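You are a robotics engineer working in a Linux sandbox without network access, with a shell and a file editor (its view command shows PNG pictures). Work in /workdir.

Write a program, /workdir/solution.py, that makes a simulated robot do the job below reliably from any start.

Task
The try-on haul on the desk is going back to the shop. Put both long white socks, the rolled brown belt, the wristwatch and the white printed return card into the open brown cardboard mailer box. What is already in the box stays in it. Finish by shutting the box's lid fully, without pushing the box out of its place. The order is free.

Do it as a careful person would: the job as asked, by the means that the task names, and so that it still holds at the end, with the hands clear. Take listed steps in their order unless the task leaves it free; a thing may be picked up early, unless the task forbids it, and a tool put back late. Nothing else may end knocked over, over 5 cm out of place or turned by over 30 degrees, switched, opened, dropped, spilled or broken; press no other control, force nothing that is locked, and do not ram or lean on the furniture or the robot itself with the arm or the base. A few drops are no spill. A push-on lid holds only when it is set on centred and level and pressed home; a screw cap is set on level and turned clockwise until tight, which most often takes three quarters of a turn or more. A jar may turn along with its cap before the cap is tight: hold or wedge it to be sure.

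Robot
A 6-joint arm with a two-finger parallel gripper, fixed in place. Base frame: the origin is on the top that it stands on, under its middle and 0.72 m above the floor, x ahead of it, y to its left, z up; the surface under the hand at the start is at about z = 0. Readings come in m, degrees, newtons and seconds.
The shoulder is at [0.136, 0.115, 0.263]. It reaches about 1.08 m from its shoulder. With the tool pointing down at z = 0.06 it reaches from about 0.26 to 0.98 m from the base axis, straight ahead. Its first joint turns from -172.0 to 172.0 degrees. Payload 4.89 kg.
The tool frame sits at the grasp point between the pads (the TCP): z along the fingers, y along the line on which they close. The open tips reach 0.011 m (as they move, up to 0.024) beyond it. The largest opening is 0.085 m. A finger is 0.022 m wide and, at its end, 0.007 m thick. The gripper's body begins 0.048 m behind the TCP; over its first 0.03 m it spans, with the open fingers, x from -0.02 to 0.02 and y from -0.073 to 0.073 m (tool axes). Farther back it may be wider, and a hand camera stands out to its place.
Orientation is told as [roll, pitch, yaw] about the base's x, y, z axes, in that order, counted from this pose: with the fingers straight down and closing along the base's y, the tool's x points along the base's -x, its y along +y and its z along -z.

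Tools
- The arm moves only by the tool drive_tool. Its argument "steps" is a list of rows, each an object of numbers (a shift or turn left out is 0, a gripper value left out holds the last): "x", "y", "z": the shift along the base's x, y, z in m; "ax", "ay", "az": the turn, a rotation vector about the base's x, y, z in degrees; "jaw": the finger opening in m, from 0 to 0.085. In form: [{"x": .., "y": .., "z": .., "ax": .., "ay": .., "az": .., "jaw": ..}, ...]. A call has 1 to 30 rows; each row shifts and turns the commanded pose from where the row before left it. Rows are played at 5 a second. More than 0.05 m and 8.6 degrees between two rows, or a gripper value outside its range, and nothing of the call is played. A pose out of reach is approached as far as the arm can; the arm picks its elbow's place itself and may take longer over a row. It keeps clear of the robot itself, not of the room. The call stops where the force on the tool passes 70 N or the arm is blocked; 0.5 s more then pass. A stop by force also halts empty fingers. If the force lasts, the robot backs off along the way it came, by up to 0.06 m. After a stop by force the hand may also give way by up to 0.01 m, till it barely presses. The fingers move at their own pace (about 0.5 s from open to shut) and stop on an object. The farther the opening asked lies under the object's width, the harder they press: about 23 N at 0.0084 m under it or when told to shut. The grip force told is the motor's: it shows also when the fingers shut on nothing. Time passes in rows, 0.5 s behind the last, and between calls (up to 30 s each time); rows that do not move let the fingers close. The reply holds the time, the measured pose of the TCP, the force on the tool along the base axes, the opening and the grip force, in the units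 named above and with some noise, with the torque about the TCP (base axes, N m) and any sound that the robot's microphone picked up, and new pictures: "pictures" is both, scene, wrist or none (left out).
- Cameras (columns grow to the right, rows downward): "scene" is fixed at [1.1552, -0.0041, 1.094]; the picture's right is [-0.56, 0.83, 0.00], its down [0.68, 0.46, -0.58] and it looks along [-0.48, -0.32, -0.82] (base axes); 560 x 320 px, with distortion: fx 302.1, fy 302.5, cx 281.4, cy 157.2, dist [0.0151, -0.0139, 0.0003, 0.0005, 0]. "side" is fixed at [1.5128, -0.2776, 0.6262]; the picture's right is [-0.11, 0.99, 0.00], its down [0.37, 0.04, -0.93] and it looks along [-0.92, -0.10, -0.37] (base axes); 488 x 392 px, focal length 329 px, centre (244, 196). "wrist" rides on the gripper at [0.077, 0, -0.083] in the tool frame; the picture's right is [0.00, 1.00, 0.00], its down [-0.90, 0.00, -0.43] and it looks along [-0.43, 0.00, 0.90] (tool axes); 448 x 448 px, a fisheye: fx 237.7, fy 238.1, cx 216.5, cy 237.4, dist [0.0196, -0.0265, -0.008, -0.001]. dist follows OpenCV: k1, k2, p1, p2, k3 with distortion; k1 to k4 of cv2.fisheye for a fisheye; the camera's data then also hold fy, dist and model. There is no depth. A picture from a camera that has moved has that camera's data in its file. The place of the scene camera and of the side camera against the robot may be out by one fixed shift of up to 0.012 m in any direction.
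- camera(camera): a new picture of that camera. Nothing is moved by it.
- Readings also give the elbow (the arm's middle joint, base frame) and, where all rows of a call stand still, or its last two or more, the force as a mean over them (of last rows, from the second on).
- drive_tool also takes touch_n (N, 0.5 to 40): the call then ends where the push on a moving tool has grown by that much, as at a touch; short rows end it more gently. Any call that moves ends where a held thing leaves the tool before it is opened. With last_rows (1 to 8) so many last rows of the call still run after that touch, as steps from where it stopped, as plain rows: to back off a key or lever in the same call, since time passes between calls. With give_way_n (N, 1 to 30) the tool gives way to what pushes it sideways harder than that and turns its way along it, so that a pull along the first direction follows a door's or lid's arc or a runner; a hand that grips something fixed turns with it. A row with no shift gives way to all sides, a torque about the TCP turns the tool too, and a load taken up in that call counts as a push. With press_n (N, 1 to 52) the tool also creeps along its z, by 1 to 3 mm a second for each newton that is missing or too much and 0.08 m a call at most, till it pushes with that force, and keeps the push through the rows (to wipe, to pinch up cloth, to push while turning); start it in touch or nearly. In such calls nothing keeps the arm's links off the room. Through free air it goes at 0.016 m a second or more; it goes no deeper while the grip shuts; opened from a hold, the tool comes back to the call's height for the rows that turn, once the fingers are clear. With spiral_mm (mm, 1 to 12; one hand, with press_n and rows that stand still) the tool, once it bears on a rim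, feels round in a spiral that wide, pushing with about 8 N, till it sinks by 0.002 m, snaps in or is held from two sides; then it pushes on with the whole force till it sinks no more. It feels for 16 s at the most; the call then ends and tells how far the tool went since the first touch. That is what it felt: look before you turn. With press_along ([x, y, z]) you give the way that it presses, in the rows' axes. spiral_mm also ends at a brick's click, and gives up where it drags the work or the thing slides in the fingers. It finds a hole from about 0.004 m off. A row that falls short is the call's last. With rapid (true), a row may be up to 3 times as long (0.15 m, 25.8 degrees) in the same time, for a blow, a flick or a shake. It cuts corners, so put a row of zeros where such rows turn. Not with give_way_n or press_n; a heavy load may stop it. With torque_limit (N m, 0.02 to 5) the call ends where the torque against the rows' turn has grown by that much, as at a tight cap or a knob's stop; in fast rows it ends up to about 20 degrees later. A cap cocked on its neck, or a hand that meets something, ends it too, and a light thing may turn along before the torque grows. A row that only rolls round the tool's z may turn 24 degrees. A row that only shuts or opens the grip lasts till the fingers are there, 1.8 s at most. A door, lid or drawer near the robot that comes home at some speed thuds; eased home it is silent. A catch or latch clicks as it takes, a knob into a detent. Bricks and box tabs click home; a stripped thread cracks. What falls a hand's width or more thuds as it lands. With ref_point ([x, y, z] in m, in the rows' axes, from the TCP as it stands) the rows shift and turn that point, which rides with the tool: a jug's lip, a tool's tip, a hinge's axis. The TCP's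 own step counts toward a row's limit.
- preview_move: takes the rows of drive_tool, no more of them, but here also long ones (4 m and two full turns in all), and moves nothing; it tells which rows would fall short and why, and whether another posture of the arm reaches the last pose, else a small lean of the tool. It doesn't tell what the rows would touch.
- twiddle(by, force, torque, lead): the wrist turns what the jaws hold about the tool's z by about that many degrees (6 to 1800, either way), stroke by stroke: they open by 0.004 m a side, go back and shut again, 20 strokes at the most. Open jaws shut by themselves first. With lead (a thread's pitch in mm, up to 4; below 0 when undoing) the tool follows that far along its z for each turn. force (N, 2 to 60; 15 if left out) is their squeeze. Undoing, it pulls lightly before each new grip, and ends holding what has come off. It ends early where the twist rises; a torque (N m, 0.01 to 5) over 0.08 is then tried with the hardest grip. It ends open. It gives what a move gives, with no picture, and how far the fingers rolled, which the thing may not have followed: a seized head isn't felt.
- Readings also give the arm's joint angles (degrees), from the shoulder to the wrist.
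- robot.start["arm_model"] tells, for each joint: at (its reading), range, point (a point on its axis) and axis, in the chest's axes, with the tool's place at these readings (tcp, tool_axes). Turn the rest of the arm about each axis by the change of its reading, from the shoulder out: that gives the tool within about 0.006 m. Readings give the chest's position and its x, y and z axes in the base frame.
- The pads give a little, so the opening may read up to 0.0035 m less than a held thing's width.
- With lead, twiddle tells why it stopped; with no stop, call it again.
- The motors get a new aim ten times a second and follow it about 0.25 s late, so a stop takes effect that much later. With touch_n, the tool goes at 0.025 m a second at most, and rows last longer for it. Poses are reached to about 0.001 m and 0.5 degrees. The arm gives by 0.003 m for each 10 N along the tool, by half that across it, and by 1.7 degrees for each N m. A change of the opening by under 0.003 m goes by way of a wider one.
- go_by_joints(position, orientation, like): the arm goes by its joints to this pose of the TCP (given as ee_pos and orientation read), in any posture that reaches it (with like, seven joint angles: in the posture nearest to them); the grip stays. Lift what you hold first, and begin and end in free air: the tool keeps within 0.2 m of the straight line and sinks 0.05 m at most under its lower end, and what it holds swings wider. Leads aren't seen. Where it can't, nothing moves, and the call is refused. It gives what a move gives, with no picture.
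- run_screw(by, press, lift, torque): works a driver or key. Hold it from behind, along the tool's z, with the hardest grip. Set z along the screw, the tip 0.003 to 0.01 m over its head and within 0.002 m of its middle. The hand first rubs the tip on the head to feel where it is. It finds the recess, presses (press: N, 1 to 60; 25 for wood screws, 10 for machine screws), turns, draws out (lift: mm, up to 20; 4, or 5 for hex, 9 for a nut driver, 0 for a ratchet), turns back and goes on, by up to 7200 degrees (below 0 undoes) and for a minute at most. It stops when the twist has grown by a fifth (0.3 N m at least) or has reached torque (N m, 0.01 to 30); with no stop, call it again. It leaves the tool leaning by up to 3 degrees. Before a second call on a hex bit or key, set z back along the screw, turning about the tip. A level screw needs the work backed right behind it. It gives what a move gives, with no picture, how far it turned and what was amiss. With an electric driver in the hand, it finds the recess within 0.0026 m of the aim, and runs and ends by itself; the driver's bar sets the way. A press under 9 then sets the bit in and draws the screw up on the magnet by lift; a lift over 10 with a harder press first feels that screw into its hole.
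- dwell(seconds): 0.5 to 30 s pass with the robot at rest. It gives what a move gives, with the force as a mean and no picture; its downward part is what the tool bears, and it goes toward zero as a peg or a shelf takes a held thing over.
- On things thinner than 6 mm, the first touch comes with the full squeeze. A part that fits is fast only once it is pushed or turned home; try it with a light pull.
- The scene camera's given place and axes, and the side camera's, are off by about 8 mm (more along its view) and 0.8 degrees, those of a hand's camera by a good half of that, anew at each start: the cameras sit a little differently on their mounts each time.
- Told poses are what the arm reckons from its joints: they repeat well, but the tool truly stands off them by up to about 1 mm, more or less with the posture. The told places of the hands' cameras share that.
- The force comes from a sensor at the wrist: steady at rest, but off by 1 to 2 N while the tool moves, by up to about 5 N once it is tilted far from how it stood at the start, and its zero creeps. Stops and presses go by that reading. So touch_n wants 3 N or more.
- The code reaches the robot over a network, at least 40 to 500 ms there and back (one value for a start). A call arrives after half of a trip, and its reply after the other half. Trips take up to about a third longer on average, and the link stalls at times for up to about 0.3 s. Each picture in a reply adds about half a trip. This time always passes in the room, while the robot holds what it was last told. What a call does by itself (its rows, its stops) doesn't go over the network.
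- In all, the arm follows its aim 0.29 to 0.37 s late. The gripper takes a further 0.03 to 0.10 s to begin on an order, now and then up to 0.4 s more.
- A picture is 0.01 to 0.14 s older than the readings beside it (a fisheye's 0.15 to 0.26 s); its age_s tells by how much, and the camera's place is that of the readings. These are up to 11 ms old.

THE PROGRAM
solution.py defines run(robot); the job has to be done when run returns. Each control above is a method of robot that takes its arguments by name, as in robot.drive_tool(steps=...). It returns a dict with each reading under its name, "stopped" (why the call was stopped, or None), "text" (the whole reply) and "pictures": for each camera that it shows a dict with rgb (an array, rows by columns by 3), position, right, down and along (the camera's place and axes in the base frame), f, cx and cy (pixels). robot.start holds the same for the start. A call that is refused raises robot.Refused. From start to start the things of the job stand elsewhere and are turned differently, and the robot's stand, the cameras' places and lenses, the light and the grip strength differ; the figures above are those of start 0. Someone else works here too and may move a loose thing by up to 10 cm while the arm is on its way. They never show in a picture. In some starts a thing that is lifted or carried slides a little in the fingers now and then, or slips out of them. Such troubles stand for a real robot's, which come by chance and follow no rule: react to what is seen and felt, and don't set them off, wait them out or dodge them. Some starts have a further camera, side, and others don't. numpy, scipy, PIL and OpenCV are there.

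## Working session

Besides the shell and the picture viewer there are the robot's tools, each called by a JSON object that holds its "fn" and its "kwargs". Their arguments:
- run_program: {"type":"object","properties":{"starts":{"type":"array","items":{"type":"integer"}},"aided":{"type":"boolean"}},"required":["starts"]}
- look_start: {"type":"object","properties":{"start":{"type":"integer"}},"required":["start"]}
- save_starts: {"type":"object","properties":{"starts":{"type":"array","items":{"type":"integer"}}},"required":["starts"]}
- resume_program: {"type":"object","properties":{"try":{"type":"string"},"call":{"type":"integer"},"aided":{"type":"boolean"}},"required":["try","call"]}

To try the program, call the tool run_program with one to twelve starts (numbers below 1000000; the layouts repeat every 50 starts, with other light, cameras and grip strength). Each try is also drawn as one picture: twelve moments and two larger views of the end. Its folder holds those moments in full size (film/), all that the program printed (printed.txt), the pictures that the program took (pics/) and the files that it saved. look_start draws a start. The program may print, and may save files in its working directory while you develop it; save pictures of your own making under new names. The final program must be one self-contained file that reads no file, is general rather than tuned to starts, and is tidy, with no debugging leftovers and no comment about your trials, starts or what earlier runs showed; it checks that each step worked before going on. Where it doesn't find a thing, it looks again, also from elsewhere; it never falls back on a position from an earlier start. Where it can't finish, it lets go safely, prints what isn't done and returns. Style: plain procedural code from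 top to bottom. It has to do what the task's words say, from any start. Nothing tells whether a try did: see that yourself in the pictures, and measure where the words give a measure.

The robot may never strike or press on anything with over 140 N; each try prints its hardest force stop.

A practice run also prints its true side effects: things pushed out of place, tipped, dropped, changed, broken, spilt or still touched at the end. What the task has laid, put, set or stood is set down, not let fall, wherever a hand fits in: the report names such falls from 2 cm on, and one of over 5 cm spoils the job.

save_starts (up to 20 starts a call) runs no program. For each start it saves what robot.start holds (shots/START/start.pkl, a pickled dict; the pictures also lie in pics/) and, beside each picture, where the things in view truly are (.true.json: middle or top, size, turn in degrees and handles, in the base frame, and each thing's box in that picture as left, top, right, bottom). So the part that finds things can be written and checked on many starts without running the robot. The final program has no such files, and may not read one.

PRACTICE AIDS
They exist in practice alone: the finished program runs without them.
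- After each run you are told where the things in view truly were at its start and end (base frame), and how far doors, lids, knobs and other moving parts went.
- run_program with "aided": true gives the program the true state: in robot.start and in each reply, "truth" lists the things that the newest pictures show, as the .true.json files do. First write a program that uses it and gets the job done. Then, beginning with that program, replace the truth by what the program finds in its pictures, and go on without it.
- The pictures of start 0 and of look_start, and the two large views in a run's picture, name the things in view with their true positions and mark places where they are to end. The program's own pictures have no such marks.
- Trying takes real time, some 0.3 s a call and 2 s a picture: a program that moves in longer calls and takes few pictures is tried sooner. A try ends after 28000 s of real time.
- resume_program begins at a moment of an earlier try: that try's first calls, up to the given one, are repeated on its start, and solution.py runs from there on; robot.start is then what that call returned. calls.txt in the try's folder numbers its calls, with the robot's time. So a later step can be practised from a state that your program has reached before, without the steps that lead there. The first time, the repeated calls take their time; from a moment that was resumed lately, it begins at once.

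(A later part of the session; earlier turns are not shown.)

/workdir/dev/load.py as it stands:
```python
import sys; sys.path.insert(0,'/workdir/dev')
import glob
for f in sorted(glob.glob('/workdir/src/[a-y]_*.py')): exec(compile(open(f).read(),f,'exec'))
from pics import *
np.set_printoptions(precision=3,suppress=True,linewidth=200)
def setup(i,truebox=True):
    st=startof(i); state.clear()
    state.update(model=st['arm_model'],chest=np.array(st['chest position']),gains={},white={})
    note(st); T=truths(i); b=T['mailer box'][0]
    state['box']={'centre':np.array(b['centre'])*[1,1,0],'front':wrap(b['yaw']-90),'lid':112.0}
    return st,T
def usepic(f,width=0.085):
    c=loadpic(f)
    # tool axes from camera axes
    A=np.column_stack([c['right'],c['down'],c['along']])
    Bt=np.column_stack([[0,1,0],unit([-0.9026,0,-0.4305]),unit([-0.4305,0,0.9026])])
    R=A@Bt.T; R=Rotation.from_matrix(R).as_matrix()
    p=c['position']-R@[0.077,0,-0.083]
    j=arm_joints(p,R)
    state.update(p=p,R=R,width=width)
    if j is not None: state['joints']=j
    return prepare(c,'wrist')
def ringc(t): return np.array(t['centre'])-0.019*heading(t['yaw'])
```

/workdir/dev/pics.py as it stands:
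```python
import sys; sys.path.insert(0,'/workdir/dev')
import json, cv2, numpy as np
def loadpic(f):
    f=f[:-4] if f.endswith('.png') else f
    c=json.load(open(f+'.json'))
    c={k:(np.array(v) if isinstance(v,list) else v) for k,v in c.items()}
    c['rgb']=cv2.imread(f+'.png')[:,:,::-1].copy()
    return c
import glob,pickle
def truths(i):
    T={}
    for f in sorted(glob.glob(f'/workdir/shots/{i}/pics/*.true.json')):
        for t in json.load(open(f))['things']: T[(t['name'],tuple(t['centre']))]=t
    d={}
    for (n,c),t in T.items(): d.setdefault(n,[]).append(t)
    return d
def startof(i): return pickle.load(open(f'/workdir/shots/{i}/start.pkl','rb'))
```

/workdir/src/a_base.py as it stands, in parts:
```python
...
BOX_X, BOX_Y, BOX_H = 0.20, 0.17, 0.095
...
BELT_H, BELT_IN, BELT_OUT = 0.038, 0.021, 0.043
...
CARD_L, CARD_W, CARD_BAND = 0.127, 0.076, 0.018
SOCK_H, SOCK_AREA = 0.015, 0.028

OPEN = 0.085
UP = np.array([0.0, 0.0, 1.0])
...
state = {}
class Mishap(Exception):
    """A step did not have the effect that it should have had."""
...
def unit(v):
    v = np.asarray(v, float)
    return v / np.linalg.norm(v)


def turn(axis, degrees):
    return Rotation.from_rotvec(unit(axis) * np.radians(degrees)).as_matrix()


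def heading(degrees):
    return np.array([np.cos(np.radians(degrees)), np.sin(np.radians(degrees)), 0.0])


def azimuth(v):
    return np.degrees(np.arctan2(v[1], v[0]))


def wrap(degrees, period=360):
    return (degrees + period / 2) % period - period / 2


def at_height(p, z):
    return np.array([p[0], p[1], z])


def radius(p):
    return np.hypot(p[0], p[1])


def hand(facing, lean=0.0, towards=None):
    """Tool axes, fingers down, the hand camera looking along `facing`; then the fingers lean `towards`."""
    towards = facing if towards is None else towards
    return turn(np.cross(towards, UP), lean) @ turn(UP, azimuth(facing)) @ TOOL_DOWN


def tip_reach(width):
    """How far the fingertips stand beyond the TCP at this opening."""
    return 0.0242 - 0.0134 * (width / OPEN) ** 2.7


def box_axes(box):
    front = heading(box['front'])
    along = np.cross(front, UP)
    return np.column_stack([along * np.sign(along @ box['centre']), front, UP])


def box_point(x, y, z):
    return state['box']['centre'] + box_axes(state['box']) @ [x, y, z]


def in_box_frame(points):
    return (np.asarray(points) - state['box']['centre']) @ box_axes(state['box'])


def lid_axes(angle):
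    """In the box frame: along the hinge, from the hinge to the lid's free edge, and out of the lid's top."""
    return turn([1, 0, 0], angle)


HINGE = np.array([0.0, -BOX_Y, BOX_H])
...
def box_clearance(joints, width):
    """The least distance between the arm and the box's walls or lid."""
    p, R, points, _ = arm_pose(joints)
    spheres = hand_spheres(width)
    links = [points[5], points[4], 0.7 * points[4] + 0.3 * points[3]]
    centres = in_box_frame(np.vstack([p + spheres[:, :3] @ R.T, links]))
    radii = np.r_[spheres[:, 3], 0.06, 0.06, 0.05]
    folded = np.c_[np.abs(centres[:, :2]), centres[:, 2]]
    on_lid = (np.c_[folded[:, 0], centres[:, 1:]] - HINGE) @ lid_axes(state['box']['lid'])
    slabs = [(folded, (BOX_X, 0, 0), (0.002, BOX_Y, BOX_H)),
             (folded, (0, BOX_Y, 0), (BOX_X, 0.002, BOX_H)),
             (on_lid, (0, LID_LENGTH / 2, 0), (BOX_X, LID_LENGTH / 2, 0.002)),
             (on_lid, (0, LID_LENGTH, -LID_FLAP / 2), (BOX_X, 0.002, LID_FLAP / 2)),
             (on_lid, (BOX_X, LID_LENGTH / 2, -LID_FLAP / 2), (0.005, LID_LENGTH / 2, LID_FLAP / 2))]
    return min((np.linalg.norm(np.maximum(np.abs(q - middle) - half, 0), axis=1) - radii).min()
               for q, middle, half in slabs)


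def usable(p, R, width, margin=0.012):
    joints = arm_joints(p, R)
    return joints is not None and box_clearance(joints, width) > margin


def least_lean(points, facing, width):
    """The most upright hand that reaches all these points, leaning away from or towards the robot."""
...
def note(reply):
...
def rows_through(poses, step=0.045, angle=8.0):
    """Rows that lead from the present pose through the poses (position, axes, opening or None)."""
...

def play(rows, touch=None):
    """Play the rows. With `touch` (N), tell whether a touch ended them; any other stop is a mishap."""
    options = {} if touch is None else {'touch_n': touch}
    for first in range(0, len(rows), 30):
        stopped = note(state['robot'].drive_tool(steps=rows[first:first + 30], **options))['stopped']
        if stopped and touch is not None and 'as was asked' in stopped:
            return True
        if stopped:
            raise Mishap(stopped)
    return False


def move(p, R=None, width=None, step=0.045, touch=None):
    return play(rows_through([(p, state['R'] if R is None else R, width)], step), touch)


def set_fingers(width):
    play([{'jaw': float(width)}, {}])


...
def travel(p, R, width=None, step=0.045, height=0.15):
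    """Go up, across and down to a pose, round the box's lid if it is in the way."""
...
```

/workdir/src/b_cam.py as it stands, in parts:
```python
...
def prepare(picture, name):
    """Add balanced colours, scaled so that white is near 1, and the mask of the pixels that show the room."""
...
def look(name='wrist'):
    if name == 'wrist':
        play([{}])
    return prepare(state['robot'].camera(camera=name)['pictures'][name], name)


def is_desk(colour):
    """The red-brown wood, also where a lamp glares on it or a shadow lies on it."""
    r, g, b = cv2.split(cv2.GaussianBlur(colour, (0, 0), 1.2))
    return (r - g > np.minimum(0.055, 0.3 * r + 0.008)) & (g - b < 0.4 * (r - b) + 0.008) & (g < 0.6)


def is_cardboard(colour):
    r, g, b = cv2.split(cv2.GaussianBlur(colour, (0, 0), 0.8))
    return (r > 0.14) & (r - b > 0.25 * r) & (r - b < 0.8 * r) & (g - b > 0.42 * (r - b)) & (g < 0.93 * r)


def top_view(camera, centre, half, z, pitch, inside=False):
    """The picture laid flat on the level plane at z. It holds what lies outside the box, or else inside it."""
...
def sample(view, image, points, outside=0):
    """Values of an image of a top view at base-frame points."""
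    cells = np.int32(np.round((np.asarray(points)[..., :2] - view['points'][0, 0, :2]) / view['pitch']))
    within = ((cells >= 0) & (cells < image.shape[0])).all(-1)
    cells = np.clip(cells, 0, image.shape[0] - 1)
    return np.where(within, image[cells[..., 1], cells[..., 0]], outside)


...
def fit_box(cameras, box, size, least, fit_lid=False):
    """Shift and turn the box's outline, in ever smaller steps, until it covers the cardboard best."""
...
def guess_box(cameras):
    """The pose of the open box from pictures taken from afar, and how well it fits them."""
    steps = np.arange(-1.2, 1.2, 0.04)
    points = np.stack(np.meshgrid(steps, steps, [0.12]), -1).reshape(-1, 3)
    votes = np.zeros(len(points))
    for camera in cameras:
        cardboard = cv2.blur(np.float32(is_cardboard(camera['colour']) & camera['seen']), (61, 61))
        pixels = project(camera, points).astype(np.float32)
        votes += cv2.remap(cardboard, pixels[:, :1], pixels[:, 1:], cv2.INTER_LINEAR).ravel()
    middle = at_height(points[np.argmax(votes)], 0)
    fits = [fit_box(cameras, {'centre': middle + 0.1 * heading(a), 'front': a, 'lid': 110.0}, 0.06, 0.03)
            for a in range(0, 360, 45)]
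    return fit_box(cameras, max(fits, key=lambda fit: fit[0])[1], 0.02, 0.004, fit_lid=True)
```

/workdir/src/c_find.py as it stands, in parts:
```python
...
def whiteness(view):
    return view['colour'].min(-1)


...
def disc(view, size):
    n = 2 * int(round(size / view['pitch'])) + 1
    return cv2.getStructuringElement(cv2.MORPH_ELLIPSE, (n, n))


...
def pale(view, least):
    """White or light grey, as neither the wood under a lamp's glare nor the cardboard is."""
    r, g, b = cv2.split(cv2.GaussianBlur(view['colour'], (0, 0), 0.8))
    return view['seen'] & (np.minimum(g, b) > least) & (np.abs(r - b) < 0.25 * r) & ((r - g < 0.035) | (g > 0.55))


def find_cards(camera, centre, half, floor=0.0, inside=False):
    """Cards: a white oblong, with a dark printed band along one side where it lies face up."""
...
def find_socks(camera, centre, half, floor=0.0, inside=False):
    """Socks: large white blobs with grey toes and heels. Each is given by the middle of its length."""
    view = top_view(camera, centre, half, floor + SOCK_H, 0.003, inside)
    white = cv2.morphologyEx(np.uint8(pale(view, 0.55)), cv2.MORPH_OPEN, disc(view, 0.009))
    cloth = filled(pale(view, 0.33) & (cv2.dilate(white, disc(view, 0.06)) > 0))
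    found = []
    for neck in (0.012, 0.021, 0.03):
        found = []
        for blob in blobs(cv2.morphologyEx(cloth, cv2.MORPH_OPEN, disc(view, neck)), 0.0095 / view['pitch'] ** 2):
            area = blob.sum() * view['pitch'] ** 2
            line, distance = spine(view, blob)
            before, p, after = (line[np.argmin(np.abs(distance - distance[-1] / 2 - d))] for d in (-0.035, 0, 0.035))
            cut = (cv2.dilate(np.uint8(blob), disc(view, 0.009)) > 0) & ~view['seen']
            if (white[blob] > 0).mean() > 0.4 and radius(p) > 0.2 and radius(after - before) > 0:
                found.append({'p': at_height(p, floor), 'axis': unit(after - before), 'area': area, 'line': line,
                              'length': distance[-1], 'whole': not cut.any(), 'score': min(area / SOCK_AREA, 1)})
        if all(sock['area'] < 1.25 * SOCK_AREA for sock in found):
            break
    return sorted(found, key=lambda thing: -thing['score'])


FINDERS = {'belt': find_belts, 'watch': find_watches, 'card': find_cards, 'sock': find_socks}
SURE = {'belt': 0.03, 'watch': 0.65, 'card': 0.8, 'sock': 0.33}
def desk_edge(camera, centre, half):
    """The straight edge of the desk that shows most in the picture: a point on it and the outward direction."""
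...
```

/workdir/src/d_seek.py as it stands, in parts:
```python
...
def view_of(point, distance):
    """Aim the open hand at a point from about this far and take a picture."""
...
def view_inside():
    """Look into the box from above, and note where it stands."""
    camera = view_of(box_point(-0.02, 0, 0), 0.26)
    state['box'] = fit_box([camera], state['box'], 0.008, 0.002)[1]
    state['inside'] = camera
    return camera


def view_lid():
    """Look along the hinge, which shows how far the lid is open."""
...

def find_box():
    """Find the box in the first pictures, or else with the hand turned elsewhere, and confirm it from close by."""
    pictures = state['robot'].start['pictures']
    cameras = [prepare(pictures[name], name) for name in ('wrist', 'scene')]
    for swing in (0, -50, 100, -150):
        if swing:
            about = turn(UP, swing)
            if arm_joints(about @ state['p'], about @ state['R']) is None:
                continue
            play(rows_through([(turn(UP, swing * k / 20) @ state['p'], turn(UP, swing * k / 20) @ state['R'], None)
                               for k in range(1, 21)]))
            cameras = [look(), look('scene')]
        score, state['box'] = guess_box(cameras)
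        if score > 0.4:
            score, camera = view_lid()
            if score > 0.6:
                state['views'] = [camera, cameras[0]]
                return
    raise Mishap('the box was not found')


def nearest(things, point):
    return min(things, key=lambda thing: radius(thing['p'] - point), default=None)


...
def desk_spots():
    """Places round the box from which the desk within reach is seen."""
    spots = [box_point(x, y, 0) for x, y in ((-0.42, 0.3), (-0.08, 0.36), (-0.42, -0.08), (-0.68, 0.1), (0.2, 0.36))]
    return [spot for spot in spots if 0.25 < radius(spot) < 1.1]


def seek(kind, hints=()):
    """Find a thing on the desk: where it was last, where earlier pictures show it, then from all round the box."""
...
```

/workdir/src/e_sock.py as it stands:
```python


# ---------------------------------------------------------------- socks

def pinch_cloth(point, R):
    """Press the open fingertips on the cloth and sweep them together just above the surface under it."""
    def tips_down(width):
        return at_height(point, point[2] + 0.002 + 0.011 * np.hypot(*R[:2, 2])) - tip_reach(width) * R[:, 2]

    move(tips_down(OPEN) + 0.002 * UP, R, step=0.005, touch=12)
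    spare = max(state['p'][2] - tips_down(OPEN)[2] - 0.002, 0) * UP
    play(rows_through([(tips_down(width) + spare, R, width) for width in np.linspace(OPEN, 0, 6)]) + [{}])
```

View /workdir/dev/a.png

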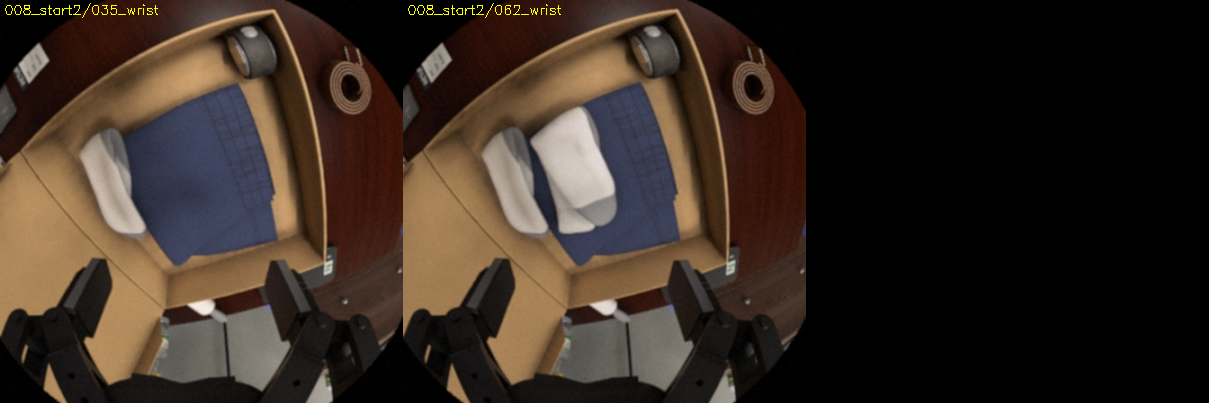

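```bash
cd /workdir; rm src/e_sock.py; cat > src/e_pack.py <<'E'


# ---------------------------------------------------------------- room in the box

def patch(centre, axis, length, width):
    """Points spread over an oblong."""
    along, across = np.meshgrid(np.linspace(-length / 2, length / 2, 7), np.linspace(-width / 2, width / 2, 5))
    return centre + along.reshape(-1, 1) * axis + across.reshape(-1, 1) * np.cross(UP, axis)


def crowding(points, soft=1.0):
    """For sets of points: the part that is not on the box's bare floor or the dark garment; white counts as `soft`."""
    view = top_view(state['inside'], state['box']['centre'], 0.28, BED + 0.012, 0.004, inside=True)
    r, _, b = cv2.split(view['colour'])
    white = cv2.dilate(np.uint8(pale(view, 0.25)), disc(view, 0.006)) > 0
    bare = is_cardboard(view['colour']) | (b > 1.25 * r)
    hard = cv2.morphologyEx(np.uint8(view['seen'] & ~bare & ~white), cv2.MORPH_OPEN, np.ones((2, 2), np.uint8))
    taken = np.maximum(cv2.dilate(hard, disc(view, 0.012)), soft * white)
    taken[(np.abs(in_box_frame(view['points'])[..., :2]) > (BOX_X - 0.02, BOX_Y - 0.02)).any(-1)] = 1
    return sample(view, taken, points, 1).mean(-1)


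def box_spots():
    return np.array([box_point(x, y, BED) for x in np.arange(-0.14, 0.15, 0.01) for y in np.arange(-0.12, 0.125, 0.01)])


def within_reach(p, R):
    wrist = p - 0.24 * R[:, 2]
    return np.hypot(wrist[..., 0], wrist[..., 1]) < 1.0


def holds(kind):
    least, most = HELD_WIDTH[kind]
    return least < state['width'] < most


def check_hold(kind):
    if not holds(kind):
        raise Mishap('the fingers do not hold it (opening %.4f)' % state['width'])


def lower_until_touch(p, expected):
    """Lower the hand until it, or what it holds, rests on something; an early touch is felt for twice."""
    for _ in range(2):
        if not move(p, step=0.005, touch=4) or state['p'][2] < expected + 0.008:
            return


# ---------------------------------------------------------------- the belt and the watch

def grip_choices(kind, thing):
    """Ways to take a thing, best first: cost, the TCP's offset from its foot, the hand's facing, the fingers' places."""
    view = top_view(thing['camera'], thing['p'], 0.12, 0.015, 0.002)
    other = view['seen'] & ~is_desk(view['colour'])
    choices = []
    if kind == 'belt':
        for side in map(heading, range(0, 360, 15)):
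            fingers = patch(side * 0.066, side, 0.03, 0.036)
            cost = 0.2 * sample(view, other, thing['p'] + fingers).mean() + 0.3 * max(side @ thing['axis'] - 0.5, 0)
            choices += [(cost, side * (BELT_IN + BELT_OUT) / 2, s * np.cross(side, UP), fingers) for s in (1, -1)]
    else:
        fingers = patch(np.zeros(3), thing['axis'], 0.025, 0.085)
        choices = [(0, np.zeros(3), s * thing['axis'], fingers) for s in (1, -1)]
    return sorted(choices, key=lambda choice: choice[0] + 0.002 * choice[2] @ state['R'][:, 0])


def best_landing(kind, footprint, offset, R):
    """Where in the box a held thing can be set down level: cost, TCP and tool axes."""
    spots, turns = box_spots(), [turn(UP, angle) for angle in range(0, 360, 15)]
    cost = 0.3 * crowding(np.array([spots[:, None] + footprint @ about.T for about in turns]))
    cost += np.linalg.norm(spots - box_point(*WANTED[kind], BED), axis=1)
    cost += [np.where(within_reach(spots + about @ offset, about @ R), 0, 9) for about in turns]
    for index in np.argsort(cost, axis=None)[:300]:
        k, spot = np.unravel_index(index, cost.shape)
        p, axes = spots[spot] + turns[k] @ offset, turns[k] @ R
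        if usable(at_height(p, CARRY), axes, 0.04) and usable(p - 0.015 * UP, axes, RELEASE[kind]):
            return cost[k, spot], p, axes
    return None


def plan_rigid(kind, thing):
    """The grip and the landing that need the least lean and meet the fewest things."""
    if kind == 'belt':
        body = np.vstack([patch(np.zeros(3), thing['axis'], 0.085, 0.085),
                          patch(0.062 * thing['axis'], thing['axis'], 0.036, 0.03)])
    else:
        body = patch(np.zeros(3), thing['axis'], 0.09, 0.045)
    choices, plans = grip_choices(kind, thing), []
    for lean in (0, 10, -10, 20, -20, 30, -30):
        if plans and min(plan[0] for plan in plans) < 0.001 * abs(lean):
            break
        for cost, offset, facing, fingers in choices:
            R = hand(facing, lean)
            offset = offset + GRIP_HEIGHT[kind] * UP - 0.004 * R[:, 2] * abs(lean) / 20
            grip = thing['p'] + offset
            if (within_reach(grip, R) and usable(grip, R, RELEASE[kind]) and usable(at_height(grip, CARRY), R, 0.04)
                    and usable(grip - 0.05 * R[:, 2], R, OPEN, 0.006)):
                landing = best_landing(kind, np.vstack([body, fingers]), offset, R)
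                if landing:
                    plans.append((cost + landing[0] + 0.001 * abs(lean), offset, R) + landing[1:])
                break
    if not plans:
        raise Mishap('no grip was found that the arm can reach')
    return min(plans, key=lambda plan: plan[0])[1:]


def pack_rigid(kind, thing):
    """Look once more from just above the thing, take it, carry it over the wall and set it down by touch."""
    for _ in range(3):
        offset, R, landing, landing_axes = plan_rigid(kind, thing)
        hover = thing['p'] + offset - HOVER[kind] * R[:, 2]
        travel(hover + 0.03 * UP, R, OPEN)
        if move(hover, R, step=0.005, touch=8):
            raise Mishap('the fingers met something above it')
        camera = look()
        floor = thing['p'][2]
        found = FINDERS[kind](camera, thing['p'], 0.15, floor, floor > 0)
        before, thing = thing, nearest([one for one in found if one['score'] > 0.7 * SURE[kind]], thing['p'])
        if thing is None or radius(thing['p'] - before['p']) > 0.02:
            raise Mishap('it is no longer where it was')
        if kind == 'belt' or abs(thing['axis'] @ before['axis']) > 0.97:
            break
        thing['camera'] = camera
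    grip = thing['p'] + offset
    move(grip - HOVER[kind] * R[:, 2], R, 0.052 if kind == 'belt' else 0.075)
    if move(grip, R, step=0.005, touch=5):
        raise Mishap('a finger came down on something')
    state['taken from'] = grip, R
    set_fingers(0)
    check_hold(kind)
    move(grip + 0.03 * UP, step=0.015)
    check_hold(kind)
    travel(at_height(landing, CARRY), landing_axes, step=0.03, height=CARRY)
    move(landing + 0.03 * UP, landing_axes, step=0.02)
    lower_until_touch(landing - (BED + 0.005) * UP, landing[2])
    check_hold(kind)
    move(state['p'], width=RELEASE[kind])
    state['taken from'] = None
    move(state['p'] - 0.05 * landing_axes[:, 2], step=0.02)


# ---------------------------------------------------------------- the socks

def sock_lane(bend):
    """Poses that lay a hanging sock flat along the box, drawing it towards the robot; its ends lie `bend` aside."""
    along, front = box_axes(state['box'])[:, :2].T
    lanes = np.arange(-0.105, 0.11, 0.015)
    cost = crowding(np.array([patch(box_point(-0.03, y, 0), along, 0.2, 0.08) for y in lanes])) + 1.2 * lanes
    for lane in lanes[np.argsort(cost)[:5]] + 0.02 * bend:
        for x in np.arange(0.1, 0.0, -0.02):
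            points = [box_point(x - back, lane, z) for back, z in ((0, HANG + 0.14), (0, HANG + 0.02), (0.09, 0.1), (0.17, 0.055))]
            axes = [least_lean([p], -front, 0.04) for p in points]
            if all(R is not None for R in axes):
                return [(p, R, None) for p, R in zip(points, axes)]
    raise Mishap('no place was found for it in the box')


def pinch_cloth(point, R):
    """Press the open fingertips on the cloth and sweep them together just above the surface under it."""
    def tips_down(width):
        return point + (0.002 + 0.011 * abs(R[2, 0]) + width / 2 * abs(R[2, 1])) * UP - tip_reach(width) * R[:, 2]

    move(tips_down(OPEN), R, step=0.005, touch=12)
    spare = max(state['p'][2] - tips_down(OPEN)[2] - 0.002, 0) * UP
    play(rows_through([(tips_down(width) + spare, R, width) for width in np.linspace(OPEN, 0, 6)]) + [{}])


def pack_sock(_, sock):
    """Pinch a fold across the sock's middle, lift it clear and lay it down doubled."""
    p, inward = sock['p'], np.cross(UP, sock['axis'])
    inward = inward if (sock['line'].mean(0) - p) @ inward > 0 else -inward
    for bend in (1, -1):
        R = least_lean([p + 0.012 * UP, at_height(p, HANG + 0.14)], bend * inward, OPEN)
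        if R is not None:
            break
    else:
        raise Mishap('no grip was found that the arm can reach')
    lane = sock_lane(bend)
    travel(p + 0.055 * UP, R, OPEN)
    views = [top_view(camera, p, 0.09, p[2] + SOCK_H, 0.003, p[2] > 0) for camera in (sock['camera'], look())]
    both = views[0]['seen'] & views[1]['seen']
    if (pale(views[0], 0.25) != pale(views[1], 0.25))[both].mean() > 0.2:
        raise Mishap('it is no longer where it was')
    state['taken from'] = p + 0.03 * UP, R
    pinch_cloth(p, R)
    check_hold('sock')
    move(at_height(p, HANG + 0.14), step=0.03)
    check_hold('sock')
    travel(*lane[0], step=0.03)
    play([{}] * 2 + rows_through(lane[1:], 0.02))
    check_hold('sock')
    set_fingers(0.04)
    state['taken from'] = None
    move(state['p'] + 0.12 * UP, step=0.03)
E
cat > src/f_card.py <<'E'


# ---------------------------------------------------------------- the card

def pinch_pose(edge_point, inward):
    """The level hand with its fingertips above and below the part of the card that overhangs the desk."""
    for side in (1, -1):
        R = hand(side * np.cross(UP, inward), 88, inward)
        p = edge_point - 0.042 * inward - 0.001 * UP
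        if all(usable(q, R, 0.04) for q in (p, p - 0.07 * inward, p - 0.07 * inward + 0.15 * UP, p + 0.25 * UP)):
            return p, R
    return None


def card_route(card):
    """The clearest way to slide the card to the desk's edge: a point to pass and the edge where it is to overhang."""
    edge, camera = None, None
    for spot in desk_spots():
        camera = view_of(spot, 0.32)
        edge = desk_edge(camera, spot, 0.4)
        if edge:
            break
    else:
        raise Mishap("the desk's edge was not found")
    out, along = edge['out'], np.cross(UP, edge['out'])
    foot = card['p'] + ((edge['p'] - card['p']) @ out) * out
    views = [top_view(one, (card['p'] + foot) / 2, 0.5, 0.0, 0.004) for one in (camera, card['camera'])]
    view = views[0]
    clear = (views[0]['seen'] & is_desk(views[0]['colour'])) | (views[1]['seen'] & is_desk(views[1]['colour']))
    blocked = (views[0]['seen'] | views[1]['seen']) & ~clear & ((view['points'] - foot) @ out < -0.015)
    blocked &= np.linalg.norm(view['points'] - card['p'], axis=-1) > 0.082
    blocked = cv2.morphologyEx(np.uint8(blocked), cv2.MORPH_OPEN, np.ones((2, 2), np.uint8)) > 0
    blocked |= (np.abs(in_box_frame(view['points'])[..., :2]) < (BOX_X + 0.03, BOX_Y + 0.03)).all(-1)
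    room = cv2.distanceTransform(np.uint8(~blocked), cv2.DIST_L2, 5) * view['pitch']
    routes = []
    for shift in np.arange(-0.24, 0.25, 0.02):
        goal = foot + shift * along
        for aside in np.arange(-0.15, 0.16, 0.03):
            via = card['p'] + 0.3 * (foot - card['p']) + aside * along
            way = np.vstack([np.linspace(card['p'], via, 12), np.linspace(via, goal, 28)])
            tight = np.maximum(0.1 - sample(view, room, way), 0)
            routes.append((1000 * np.mean(tight ** 2) + 0.1 * (abs(shift) + abs(aside)), via, goal))
    for _, via, goal in sorted(routes, key=lambda route: route[0])[:120]:
        if pinch_pose(goal, -out) and usable(goal + 0.023 * UP, hand(out), 0.035):
            return via, {'p': goal, 'out': out}
    raise Mishap('no place was found at the edge where the arm can take it')


def card_from_above(p, facing):
    """Hold the open hand just over the card and find it again."""
    travel(at_height(p, 0.06), hand(facing), OPEN, height=0.1)
    camera = look()
    card = nearest([card for card in find_cards(camera, p, 0.17) if card['score'] > 0.7], p)
    if card is None or radius(card['p'] - p) > 0.03:
        raise Mishap('it is no longer where it was')
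    card['axis'] = card['axis'] * np.sign(card['axis'] @ facing)
    return card, camera


def slide_card(card, stops):
    """Press two fingertips on the card and take it through the stops, each a middle and a direction."""
    poses = [(middle - 0.012 * axis + tip_reach(0.035) * UP, hand(axis), None)
             for middle, axis in [(card['p'], card['axis'])] + stops]
    move(poses[0][0] + 0.008 * UP, poses[0][1], 0.035, step=0.02)
    if not move(poses[0][0] - 0.008 * UP, poses[0][1], step=0.002, touch=3) or state['p'][2] > poses[0][0][2] + 0.005:
        raise Mishap('the fingertips did not come down on it')
    rows = rows_through([(at_height(p, state['p'][2]), R, None) for p, R, _ in poses[1:]], 0.02, 6)
    play([{}] * 2 + rows, press_n=6)
    play([{'z': 0.004}] * 3)


def card_landing():
    """Where the card's far edge is to touch down in the box, with nothing hard under the card or the hand."""
    along, front = box_axes(state['box'])[:, :2].T
    spots = box_spots()
    cost = crowding(spots[:, None] + patch(-0.03 * along, along, CARD_L + 0.07, CARD_W), soft=0.05)
    cost += np.linalg.norm(spots - box_point(*WANTED['card'], BED), axis=1)
    for spot in spots[np.argsort(cost)[:200]]:
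        far_edge = spot + CARD_L / 2 * along
        for side in (1, -1):
            poses = laying_poses(far_edge, along, side * np.cross(UP, along))
            if all(usable(p, R, width or 0.002, 0.008) for p, R, width in poses[:2] + poses[-3:]):
                return poses
    raise Mishap('no place was found for it in the box')


def laying_poses(far_edge, along, facing):
    """The far edge touches first; then the fingers open, and the lower one lets the near end down."""
    R = hand(facing, 52, along)
    start = far_edge - (CARD_L - 0.007) * R[:, 2]
    poses = [(at_height(start, 0.23), R, None), (start + 0.03 * UP, R, None), (start, R, None)]
    for lean, width, slope, distance in ((52, 0.014, 38, 0.097), (46, 0.03, 31, 0.102), (38, 0.045, 22, 0.108),
                                         (32, 0.05, 14, 0.114), (28, 0.05, 9, 0.122), (28, 0.05, 8, 0.138)):
        R = hand(facing, lean, along)
        tip = far_edge + distance * (np.sin(np.radians(slope)) * UP - np.cos(np.radians(slope)) * along)
        poses.append((tip - tip_reach(width) * R[:, 2] + width / 2 * R[:, 1] * np.sign(R[2, 1]), R, width))
    return poses + [(poses[-1][0] + 0.1 * UP, R, 0.05)]


def pack_card(_, card):
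    """Slide the card until it overhangs the desk's edge, pinch it there and lay it in the box."""
    laying = card_landing()
    via, edge = card_route(card)
    out = edge['out']
    turns = sorted((wrap(azimuth(s * card['axis']) - azimuth(out)) for s in (1, -1)), key=abs)
    turns = [angle for angle in turns if all(usable(at_height(p, 0.03), hand(turn(UP, angle * k) @ out), OPEN)
                                             for p, k in ((card['p'], 1), (via, 1), ((via + edge['p']) / 2, 0.5)))]
    if not turns:
        raise Mishap('no grip was found that the arm can reach')
    card = card_from_above(card['p'], turn(UP, turns[0]) @ out)[0]
    short = edge['p'] - (CARD_L / 2 + 0.025) * out
    if radius(short - card['p']) > 0.2:
        slide_card(card, [(via, card['axis']), (0.45 * via + 0.55 * short, out), (short, out)])
    else:
        slide_card(card, [(short, out)])
    aim = short
    for _ in range(5):
        card, camera = card_from_above(aim, out)
        seen = desk_edge(camera, aim, 0.2)
        if seen and seen['out'] @ out > 0.99:
            edge['p'] = edge['p'] + ((seen['p'] - edge['p']) @ out) * out
        aim = edge['p'] - (CARD_L / 2 - OVERHANG) * out
        if abs((card['p'] - aim) @ out) < 0.005 and card['axis'] @ out > 0.996:
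            break
        slide_card(card, [(aim, out)])
    else:
        raise Mishap('it does not follow the fingertips')
    pinch = pinch_pose(card['p'] + (CARD_L / 2 - OVERHANG) * card['axis'], -card['axis'])
    if pinch is None:
        raise Mishap('no grip was found that the arm can reach')
    p, R = pinch
    travel(p + 0.07 * out, R, 0.04)
    if move(p, R, step=0.005, touch=6):
        move(p + 0.07 * out)
        raise Mishap("the fingers met something at the desk's edge")
    play([{'jaw': width} for width in (0.03, 0.02, 0.012, 0.006, 0.0, 0.0)])
    state['taken from'] = None
    play(rows_through([(p + 0.035 * UP, R, None), (p + 0.1 * UP - 0.05 * out, R, None)], 0.015))
    check_hold('card')
    travel(*laying[0], step=0.03, height=0.23)
    move(*laying[1], step=0.02)
    check_hold('card')
    play(rows_through(laying[2:-1], 0.008, 4))
    move(*laying[-1], step=0.02)
E
cat > src/g_lid.py <<'E'


# ---------------------------------------------------------------- the lid

def lid_pose(angle, x, off):
    """The hand pointing along the hinge, its fingers closing across the lid, the TCP `off` the lid's top."""
    axes = box_axes(state['box'])
    lid = axes @ lid_axes(angle)
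    z = turn(np.cross(UP, axes[:, 0]), 14) @ axes[:, 0]
    y = -unit(lid[:, 2] - z * (lid[:, 2] @ z)) * np.linalg.det(axes)
    return box_point(*HINGE) + lid @ [x, 0.29, off], np.column_stack([np.cross(y, z), y, z])


def swing_lid(start, end, x, off):
    angles = np.linspace(start, end, int(abs(start - end) / 3) + 2)[1:]
    play(rows_through([lid_pose(angle, x, off) + (None,) for angle in angles]))
    state['box']['lid'] = end


def shut_lid():
    """Tip the lid forward from behind, let it down between the open fingers, and press it home."""
    beside, within = -BOX_X - 0.06, -BOX_X + 0.028
    score, camera = view_lid()
    state['box'] = fit_box([camera, state['inside']], state['box'], 0.004, 0.002, fit_lid=True)[1]
    if state['box']['lid'] > 90:
        behind = state['box']['lid'] + 12
        travel(*lid_pose(behind, beside, 0.01), 0.0)
        if move(*lid_pose(behind, within, 0.01), step=0.005, touch=4):
            raise Mishap('the fingers met something behind the lid')
        swing_lid(behind, 84, within, 0.01)
        move(*lid_pose(87, beside, 0.01), step=0.02)
        look()
    if state['box']['lid'] > 30:
        angle = state['box']['lid']
        travel(*lid_pose(angle, beside, -0.02), OPEN)
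        if move(*lid_pose(angle, within, -0.02), step=0.005, touch=4):
            move(*lid_pose(angle, beside, -0.02), step=0.02)
            raise Mishap("the fingers met the lid's edge")
        look()
        swing_lid(angle, 16, within, -0.02)
        look()
        move(*lid_pose(16, beside, -0.02), step=0.01)
    state['box']['lid'] = 0.0
    spot = box_point(-0.06, BOX_Y - 0.03, BOX_H + tip_reach(0))
    R = least_lean([spot + 0.1 * UP], box_axes(state['box'])[:, 0], 0.0)
    travel(spot + 0.08 * UP, R, 0.0, height=0.24)
    move(spot - 0.01 * UP, R, step=0.004, touch=6)
    gap = state['p'][2] - spot[2]
    move(spot + 0.1 * UP, R)
    print('gap', gap)
    if gap > 0.008:
        raise Mishap('the lid stays %.0f mm open' % (1000 * gap))
E
cat > src/z_run.py <<'E'


# ---------------------------------------------------------------- the job

PACKERS = {'sock': pack_sock, 'belt': pack_rigid, 'watch': pack_rigid, 'card': pack_card}


def let_go():
    """Put back whatever the hand still holds, open it and lift it."""
    try:
        if state['taken from'] is not None and state['width'] > 0.001:
            p, R = state['taken from']
            travel(p + 0.02 * UP, R, step=0.03, height=max(state['p'][2], CARRY))
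            lower_until_touch(p - 0.003 * UP, p[2])
        state['taken from'] = None
        set_fingers(min(state['width'] + 0.025, OPEN))
        move(at_height(state['p'], max(state['p'][2], CARRY)), step=0.03)
    except Mishap as mishap:
        print('while letting go: %s' % mishap)


def pack(kind):
    """Put one thing into the box, finding it anew after each mishap. Tell whether it is in there now."""
    hints = []
    for _ in range(6):
        thing = seek(kind, hints)
        if thing is None:
            return False
        try:
            PACKERS[kind](kind, thing)
            view_inside()
            return True
        except Mishap as mishap:
            print('the %s: %s' % (kind, mishap))
            hints = [at_height(state['p'], 0), thing['p']]
            let_go()
    return False


def run(robot):
    state.update({'robot': robot, 'model': robot.start['arm_model'], 'chest': np.array(robot.start['chest position']),
                  'gains': {}, 'white': {}, 'taken from': None})
    note(robot.start)
    find_box()
    view_inside()
    for kind in ('sock', 'sock', 'belt', 'watch', 'card'):
        print(kind, pack(kind), state['reply']['time'])
    shut_lid()
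    view_lid()
E
python3 - <<'E'
p='/workdir/src/a_base.py'; s=open(p).read()
s=s.replace("SOCK_H, SOCK_AREA = 0.015, 0.028\n","""SOCK_H, SOCK_LENGTH, SOCK_AREA = 0.015, 0.36, 0.028
BED = 0.02

# Heights of the TCP (m): when gripping, above that for a last look, when carrying, and above a doubled sock's ends.
GRIP_HEIGHT = {'belt': 0.031, 'watch': 0.026}
HOVER = {'belt': 0.045, 'watch': 0.03}
CARRY, HANG = 0.165, 0.19

# Finger openings (m) that show a good hold, and those that let a thing go.
HELD_WIDTH = {'belt': (0.012, 0.034), 'watch': (0.015, 0.05), 'sock': (0.002, 0.04), 'card': (0.0007, 0.005)}
RELEASE = {'belt': 0.045, 'watch': 0.062}

# Where the things go if there is room (box frame), and how far the card is slid over the desk's edge.
WANTED = {'belt': (-0.07, 0.08), 'watch': (0.035, 0.08), 'card': (0.1, -0.01)}
OVERHANG = 0.049
""")
s=s.replace('''def play(rows, touch=None):
    """Play the rows. With `touch` (N), tell whether a touch ended them; any other stop is a mishap."""
    options = {} if touch is None else {'touch_n': touch}
''','''def play(rows, touch=None, **options):
    """Play the rows. With `touch` (N), tell whether a touch ended them; any other stop is a mishap."""
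    if touch is not None:
        options['touch_n'] = touch
''')
s=s.replace("""    folded = np.c_[np.abs""","""    if (np.hypot(*(p + spheres[:, :3] @ R.T)[:, :2].T) - spheres[:, 3]).min() < 0.11:
        return -1.0
    folded = np.c_[np.abs""")
open(p,'w').write(s)
p='/workdir/src/c_find.py'; s=open(p).read()
s=s.replace("""            before, p, after = (line[np.argmin(np.abs(distance - distance[-1] / 2 - d))] for d in (-0.035, 0, 0.035))
""","""            middle = min(distance[-1], SOCK_LENGTH + 0.01) / 2
            ends = [np.median(sample(view, whiteness(view), line[np.abs(distance - d) < 0.018])) for d in (0.02, distance[-1] - 0.02)]
            middle = middle if ends[0] < ends[1] else distance[-1] - middle
            before, p, after = (line[np.argmin(np.abs(distance - middle - d))] for d in (-0.045, 0, 0.045))
""")
s=s.replace("Each is given by the middle of its length.","Each is given by its middle, counted from the toe.")
open(p,'w').write(s)
p='/workdir/src/d_seek.py'; s=open(p).read()
s=s.replace("""    state['box'] = fit_box([camera], state['box'], 0.008, 0.002)[1]
    state['inside'] = camera
""","""    box = fit_box([camera], state['box'], 0.008, 0.004)[1]
    if radius(box['centre'] - state['box']['centre']) > 0.02:
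        state['box'] = box
    state['inside'] = camera
""")
s=s.replace("""                state['views'] = [camera, cameras[0]]
""","""                state['views'] = [camera, cameras[0]]
                state['box'] = fit_box([camera, view_inside()], state['box'], 0.004, 0.002, fit_lid=True)[1]
""")
open(p,'w').write(s)
p='/workdir/src/z_run.py'; s=open(p).read()
s=s.replace("    find_box()\n    view_inside()\n","    find_box()\n")
open(p,'w').write(s)
E
cat > dev/t.py <<'E'
from load import *
import time,glob
st,T=setup(2)
prepare(st['pictures']['wrist'],'wrist')
state['inside']=usepic('/workdir/runs/008_start2/pics/062_wrist.png')
v=top_view(state['inside'], state['box']['centre'], 0.28, BED + 0.012, 0.004, inside=True)
c=crowding(v['points'][:,:,None],0.5)
cv2.imwrite('a.png',cv2.resize(np.hstack([np.uint8(np.clip(v['colour'][...,::-1],0,1)*255),np.uint8(np.dstack([c]*3)*255)]),None,fx=2.5,fy=2.5))
for i in (2,):
  for kind,p,ax in (('belt',ringc(T['rolled belt'][0]),T['rolled belt'][0]['yaw']),('watch',T['wristwatch'][0]['centre'],T['wristwatch'][0]['yaw'])):
    t=time.time(); th={'p':at_height(p,0),'axis':heading(ax),'camera':state['inside']}
    off,R,L,LR=plan_rigid(kind,th); B=box_axes(state['box'])
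    print(kind,off@B,R[:,2]@B,in_box_frame(L),LR[:,2]@B,-LR[:,0]@B,time.time()-t)
  t=time.time(); print([in_box_frame(p) for p,_,_ in card_landing()],time.time()-t)
  t=time.time(); state['inside']=usepic('/workdir/runs/008_start2/pics/035_wrist.png'); print([in_box_frame(p) for p,_,_ in sock_lane(1)],time.time()-t)
  state['inside']=usepic('/workdir/runs/008_start2/pics/007_wrist.png'); print([in_box_frame(p) for p,_,_ in sock_lane(1)],time.time()-t)
E
cd dev; python3 t.py
```

```text
belt [0.016 0.028 0.033] [-0.15   0.087 -0.985] [-0.038  0.08   0.053] [-0.     0.174 -0.985] [ 0.    -0.985 -0.174] 1.4913389682769775
watch [-0.    -0.     0.028] [ 0.173  0.012 -0.985] [0.02  0.07  0.048] [ 0.17  -0.033 -0.985] [ 0.967 -0.188  0.174] 2.282815933227539
[array([ 0.069, -0.01 ,  0.23 ]), array([ 0.069, -0.01 ,  0.124]), array([ 0.069, -0.01 ,  0.094]), array([ 0.072, -0.01 ,  0.1  ]), array([ 0.07, -0.01,  0.1 ]), array([ 0.068, -0.01 ,  0.091]), array([ 0.063, -0.01 ,  0.079]), array([ 0.055, -0.01 ,  0.069]), array([ 0.039, -0.01 ,  0.069]), array([ 0.039, -0.01 ,  0.169])] 0.030673980712890625
[array([0.1  , 0.005, 0.33 ]), array([0.1  , 0.005, 0.21 ]), array([0.01 , 0.005, 0.1  ]), array([-0.07 ,  0.005,  0.055])] 0.1084446907043457
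[array([ 0.08, -0.04,  0.33]), array([ 0.08, -0.04,  0.21]), array([-0.01, -0.04,  0.1 ]), array([-0.09 , -0.04 ,  0.055])] 0.3073885440826416
```

View /workdir/dev/a.png

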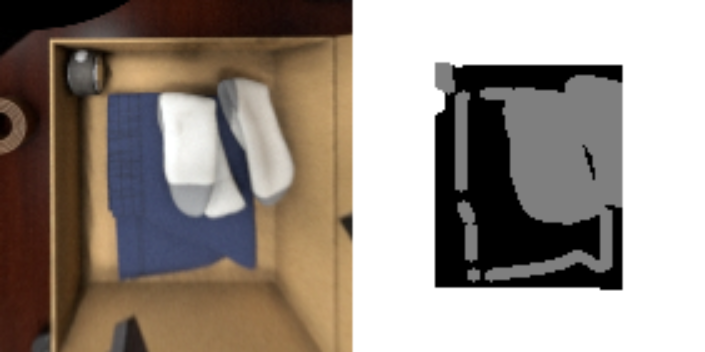

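```bash
cd /workdir; python3 - <<'E'
p='/workdir/src/e_pack.py'; s=open(p).read()
s=s.replace("""    white = cv2.dilate(np.uint8(pale(view, 0.25)), disc(view, 0.006)) > 0
    bare = is_cardboard(view['colour']) | (b > 1.25 * r)
    hard = cv2.morphologyEx(np.uint8(view['seen'] & ~bare & ~white), cv2.MORPH_OPEN, np.ones((2, 2), np.uint8))
""","""    white = cv2.dilate(cv2.morphologyEx(np.uint8(pale(view, 0.25)), cv2.MORPH_OPEN, disc(view, 0.008)), disc(view, 0.006))
    bare = is_cardboard(view['colour']) | (b > 1.25 * r)
    hard = cv2.morphologyEx(np.uint8(view['seen'] & ~bare & (white == 0)), cv2.MORPH_OPEN, disc(view, 0.004))
""")
open(p,'w').write(s)
E
cat > dev/dbg.py <<'E'


# ---- dev log
import sys as _sys, pickle as _pickle, time as _time
np.set_printoptions(precision=3, suppress=True, linewidth=200)
_log = open('log.txt', 'w')
def _L(*a): print(*a, file=_log, flush=True)
def _bf(p): return in_box_frame(p) if 'box' in state else p
_note = note
_n = [0]
def note(reply):
    r = _note(reply)
    f = _sys._getframe(1); names = []
    while f and len(names) < 6:
        if f.f_code.co_name not in ('play', 'move', 'w', '_wrapped'): names.append('%s:%d' % (f.f_code.co_name, f.f_lineno))
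        f = f.f_back
    _L('#%d' % _n[0], r['time'], _bf(state['p']), 'tilt %.0f' % np.degrees(np.arccos(np.clip(-state['R'][2, 2], -1, 1))), 'F', r['contact_force'], 'w', r['width'], names[:2], (r.get('stopped') or '')[:110])
    _n[0] += 1
    return r
_prepare = prepare
_k = [0]
def prepare(picture, name):
    c = _prepare(picture, name)
    _k[0] += 1
    _L('  pic', _k[0], name, 'white %.0f' % state['white'].get(name, 0))
    _pickle.dump({'pic': {k: v for k, v in picture.items()}, 'name': name, 'state': {k: state.get(k) for k in ('p', 'R', 'width', 'joints', 'box', 'gains', 'white', 'model', 'chest')}}, open('p%03d.pkl' % _k[0], 'wb'))
    if name == 'wrist' and _k[0] > 2: _n[0] += 1
    return c
def _wrap(name, fn):
    def w(*a, **k):
        r = fn(*a, **k)
        _L('   ', name, [(_bf(t['p'])[:2], round(float(t['score']), 3), round(azimuth(t['axis'] @ box_axes(state['box'])))) for t in r])
        return r
    return w
for _kind in list(FINDERS): FINDERS[_kind] = _wrap(_kind, FINDERS[_kind])
find_cards = FINDERS['card']
_fit = fit_box
def fit_box(cameras, box, size, least, fit_lid=False):
    r = _fit(cameras, box, size, least, fit_lid)
    if least < 0.01: _L('    box %.2f' % r[0], r[1]['centre'][:2], round(r[1]['front'], 1), r[1]['lid'])
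    return r
_edge = desk_edge
def desk_edge(*a):
    r = _edge(*a)
    _L('    edge', r and (_bf(r['p'])[:2], round(azimuth(r['out'] @ box_axes(state['box'])), 1)))
    return r
E
cat > dev/build.sh <<'E'
#!/bin/bash
cd /workdir; cat src/*.py > solution.py; [ "$1" = final ] || cat dev/dbg.py >> solution.py
python3 -c "import ast;ast.parse(open('solution.py').read())"; python3 -m pyflakes solution.py 2>/dev/null | grep -v redefin; wc -l solution.py
E
chmod +x dev/build.sh; dev/build.sh; cd dev; python3 t.py | tail -2
```

```text
1244 solution.py
[array([0.1  , 0.005, 0.33 ]), array([0.1  , 0.005, 0.21 ]), array([0.01 , 0.005, 0.1  ]), array([-0.07 ,  0.005,  0.055])] 0.11261987686157227
[array([ 0.06 , -0.085,  0.33 ]), array([ 0.06 , -0.085,  0.21 ]), array([-0.03 , -0.085,  0.1  ]), array([-0.11 , -0.085,  0.055])] 0.4328889846801758
```

{"fn": "run_program", "kwargs": {"starts": [0,2]}}

```text
start 0: the program crashed; ended at 269 s after 155 calls; force stops 0; side effects: none; picture: runs/009_start0/film.png
truly, at the start (base frame, m): white sock middle [0.461, -0.327, 0.008], its own corners (two of the hem, then the upper outer ends) [[0.605, -0.194, 0.01], [0.39, -0.296, 0.009], [0.366, -0.502, 0.01], [0.428, -0.502, 0.011]], the middle of its top edge [0.487, -0.316, 0.006], 100% lying open; mailer box middle [0.83, -0.4, 0.048], turned 180.0 degrees; white sock middle [0.29, -0.29, 0.01], its own corners (two of the hem, then the upper outer ends) [[0.43, -0.164, 0.01], [0.215, -0.266, 0.009], [0.235, -0.363, 0.032], [0.278, -0.399, 0.026]], the middle of its top edge [0.312, -0.286, 0.006], 96% lying open; rolled belt middle [0.635, 0.021, 0.019], turned -90.0 degrees; wristwatch middle [0.522, -0.02, 0.014], turned 163.0 degrees; return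 card middle [0.46, -0.555, 0.0], its own corners [[0.521, -0.514, 0.0], [0.394, -0.521, 0.0], [0.398, -0.596, 0.0], [0.525, -0.59, 0.0]], 100% lying open; mailer lid middle [0.83, -0.639, 0.276], turned to 112.0 degrees (shut 0.0, open 112.0)
truly, at the end (base frame, m): white sock middle [0.828, -0.519, 0.037], its own corners (two of the hem, then the upper outer ends) [[0.913, -0.548, 0.04], [0.763, -0.453, 0.034], [0.916, -0.528, 0.008], [0.882, -0.555, 0.007]], the middle of its top edge [0.759, -0.536, 0.04], 47% lying open; mailer box middle [0.83, -0.4, 0.048], turned 180.0 degrees; white sock middle [0.828, -0.4, 0.033], its own corners (two of the hem, then the upper outer ends) [[0.912, -0.392, 0.037], [0.768, -0.343, 0.025], [0.909, -0.438, 0.024], [0.905, -0.474, 0.044]], the middle of its top edge [0.753, -0.425, 0.041], 60% lying open; rolled belt middle [0.601, 0.057, 0.019], turned -87.0 degrees; wristwatch middle [0.882, -0.315, 0.033], turned 29.0 degrees; return card middle [0.46, -0.555, 0.0], its own corners [[0.521, -0.514, 0.0], [0.394, -0.521, 0.0], [0.398, -0.596, 0.0], [0.525, -0.59, 0.0]], 100% lying open; mailer lid middle [0.83, -0.639, 0.276], turned to 112.0 degrees (shut 0.0, open 112.0); tape measure middle [0.67, -0.26, 0.037], turned -180.0 degrees
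truly, parts that move: mailer lid turns from 0 (shut) to 112 (open) degrees: 112 at the start, 112 to 112 on the way, 112 at the end; parcel scale tare button slides from 0 (shut) to 2 (open) mm: -0 at the start, -0 to -0 on the way, -0 at the end
sock True 43.2
sock True 78.6
the belt: the fingers do not hold it (opening 0.0364)
the belt: the fingers do not hold it (opening 0.0367)
the belt: it is no longer where it was
the belt: a finger came down on something
the belt: a finger came down on something
the belt: a finger came down on something
belt False 193.3
watch True 228.6
card False 263.6
Traceback (most recent call last):
  File "solution.py", line 1197, in run
    shut_lid()
    ~~~~~~~~^^
  File "solution.py", line 1125, in shut_lid
    travel(*lid_pose(behind, beside, 0.01), 0.0)
    ~~~~~~^^^^^^^^^^^^^^^^^^^^^^^^^^^^^^^^^^^^^^
  File "solution.py", line 261, in travel
    raise Mishap('no free way round the box')
<run_path>.Mishap: no free way round the box

start 2: the program crashed; ended at 332 s after 186 calls; force stops 0; side effects: none; picture: runs/009_start2/film.png
truly, at the start (base frame, m): white sock middle [0.327, 0.512, 0.008], its own corners (two of the hem, then the upper outer ends) [[0.194, 0.655, 0.01], [0.296, 0.44, 0.009], [0.502, 0.416, 0.01], [0.502, 0.478, 0.011]], the middle of its top edge [0.316, 0.537, 0.006], 100% lying open; mailer box middle [0.4, 0.88, 0.048], turned -90.0 degrees; white sock middle [0.29, 0.34, 0.01], its own corners (two of the hem, then the upper outer ends) [[0.164, 0.48, 0.01], [0.266, 0.265, 0.009], [0.363, 0.285, 0.032], [0.399, 0.328, 0.026]], the middle of its top edge [0.286, 0.362, 0.006], 96% lying open; rolled belt middle [0.112, 0.786, 0.019], turned -123.0 degrees; wristwatch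 middle [0.097, 0.57, 0.014], turned 94.0 degrees; return card middle [0.555, 0.51, 0.0], its own corners [[0.514, 0.571, 0.0], [0.52, 0.444, 0.0], [0.596, 0.448, 0.0], [0.59, 0.575, 0.0]], 100% lying open; mailer lid middle [0.639, 0.88, 0.276], turned to 112.0 degrees (shut 0.0, open 112.0)
truly, at the end (base frame, m): white sock middle [0.512, 0.849, 0.038], its own corners (two of the hem, then the upper outer ends) [[0.529, 0.942, 0.043], [0.444, 0.789, 0.034], [0.543, 0.938, 0.01], [0.538, 0.906, 0.007]], the middle of its top edge [0.527, 0.78, 0.05], 53% lying open; mailer box middle [0.4, 0.88, 0.048], turned -90.0 degrees; white sock middle [0.401, 0.869, 0.034], its own corners (two of the hem, then the upper outer ends) [[0.399, 0.958, 0.038], [0.342, 0.801, 0.025], [0.425, 0.967, 0.027], [0.451, 0.936, 0.025]], the middle of its top edge [0.423, 0.799, 0.044], 62% lying open; rolled belt middle [0.113, 0.788, 0.019], turned -123.0 degrees; wristwatch middle [0.257, 0.862, 0.026], turned 112.0 degrees; return card middle [0.555, 0.51, 0.0], its own corners [[0.514, 0.571, 0.0], [0.52, 0.444, 0.0], [0.596, 0.448, 0.0], [0.59, 0.575, 0.0]], 100% lying open; mailer lid middle [0.639, 0.88, 0.276], turned to 112.0 degrees (shut 0.0, open 112.0); tape measure middle [0.26, 0.72, 0.037], turned -90.0 degrees
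truly, parts that move: mailer lid turns from 0 (shut) to 112 (open) degrees: 112 at the start, 112 to 112 on the way, 112 at the end; parcel scale tare button slides from 0 (shut) to 2 (open) mm: -0 at the start, -0 to -0 on the way, -0 at the end
sock True 47.0
sock True 85.6
the belt: the place is out of reach
the belt: a finger came down on something
the belt: a finger came down on something
the belt: a finger came down on something
the belt: a finger came down on something
the belt: a finger came down on something
belt False 182.4
watch True 219.4
the card: it is no longer where it was
the card: it is no longer where it was
the card: it is no longer where it was
the card: it is no longer where it was
the card: it is no longer where it was
the card: it is no longer where it was
card False 327.8
Traceback (most recent call last):
  File "solution.py", line 1197, in run
    shut_lid()
    ~~~~~~~~^^
  File "solution.py", line 1125, in shut_lid
    travel(*lid_pose(behind, beside, 0.01), 0.0)
    ~~~~~~^^^^^^^^^^^^^^^^^^^^^^^^^^^^^^^^^^^^^^
  File "solution.py", line 261, in travel
    raise Mishap('no free way round the box')
<run_path>.Mishap: no free way round the box
```

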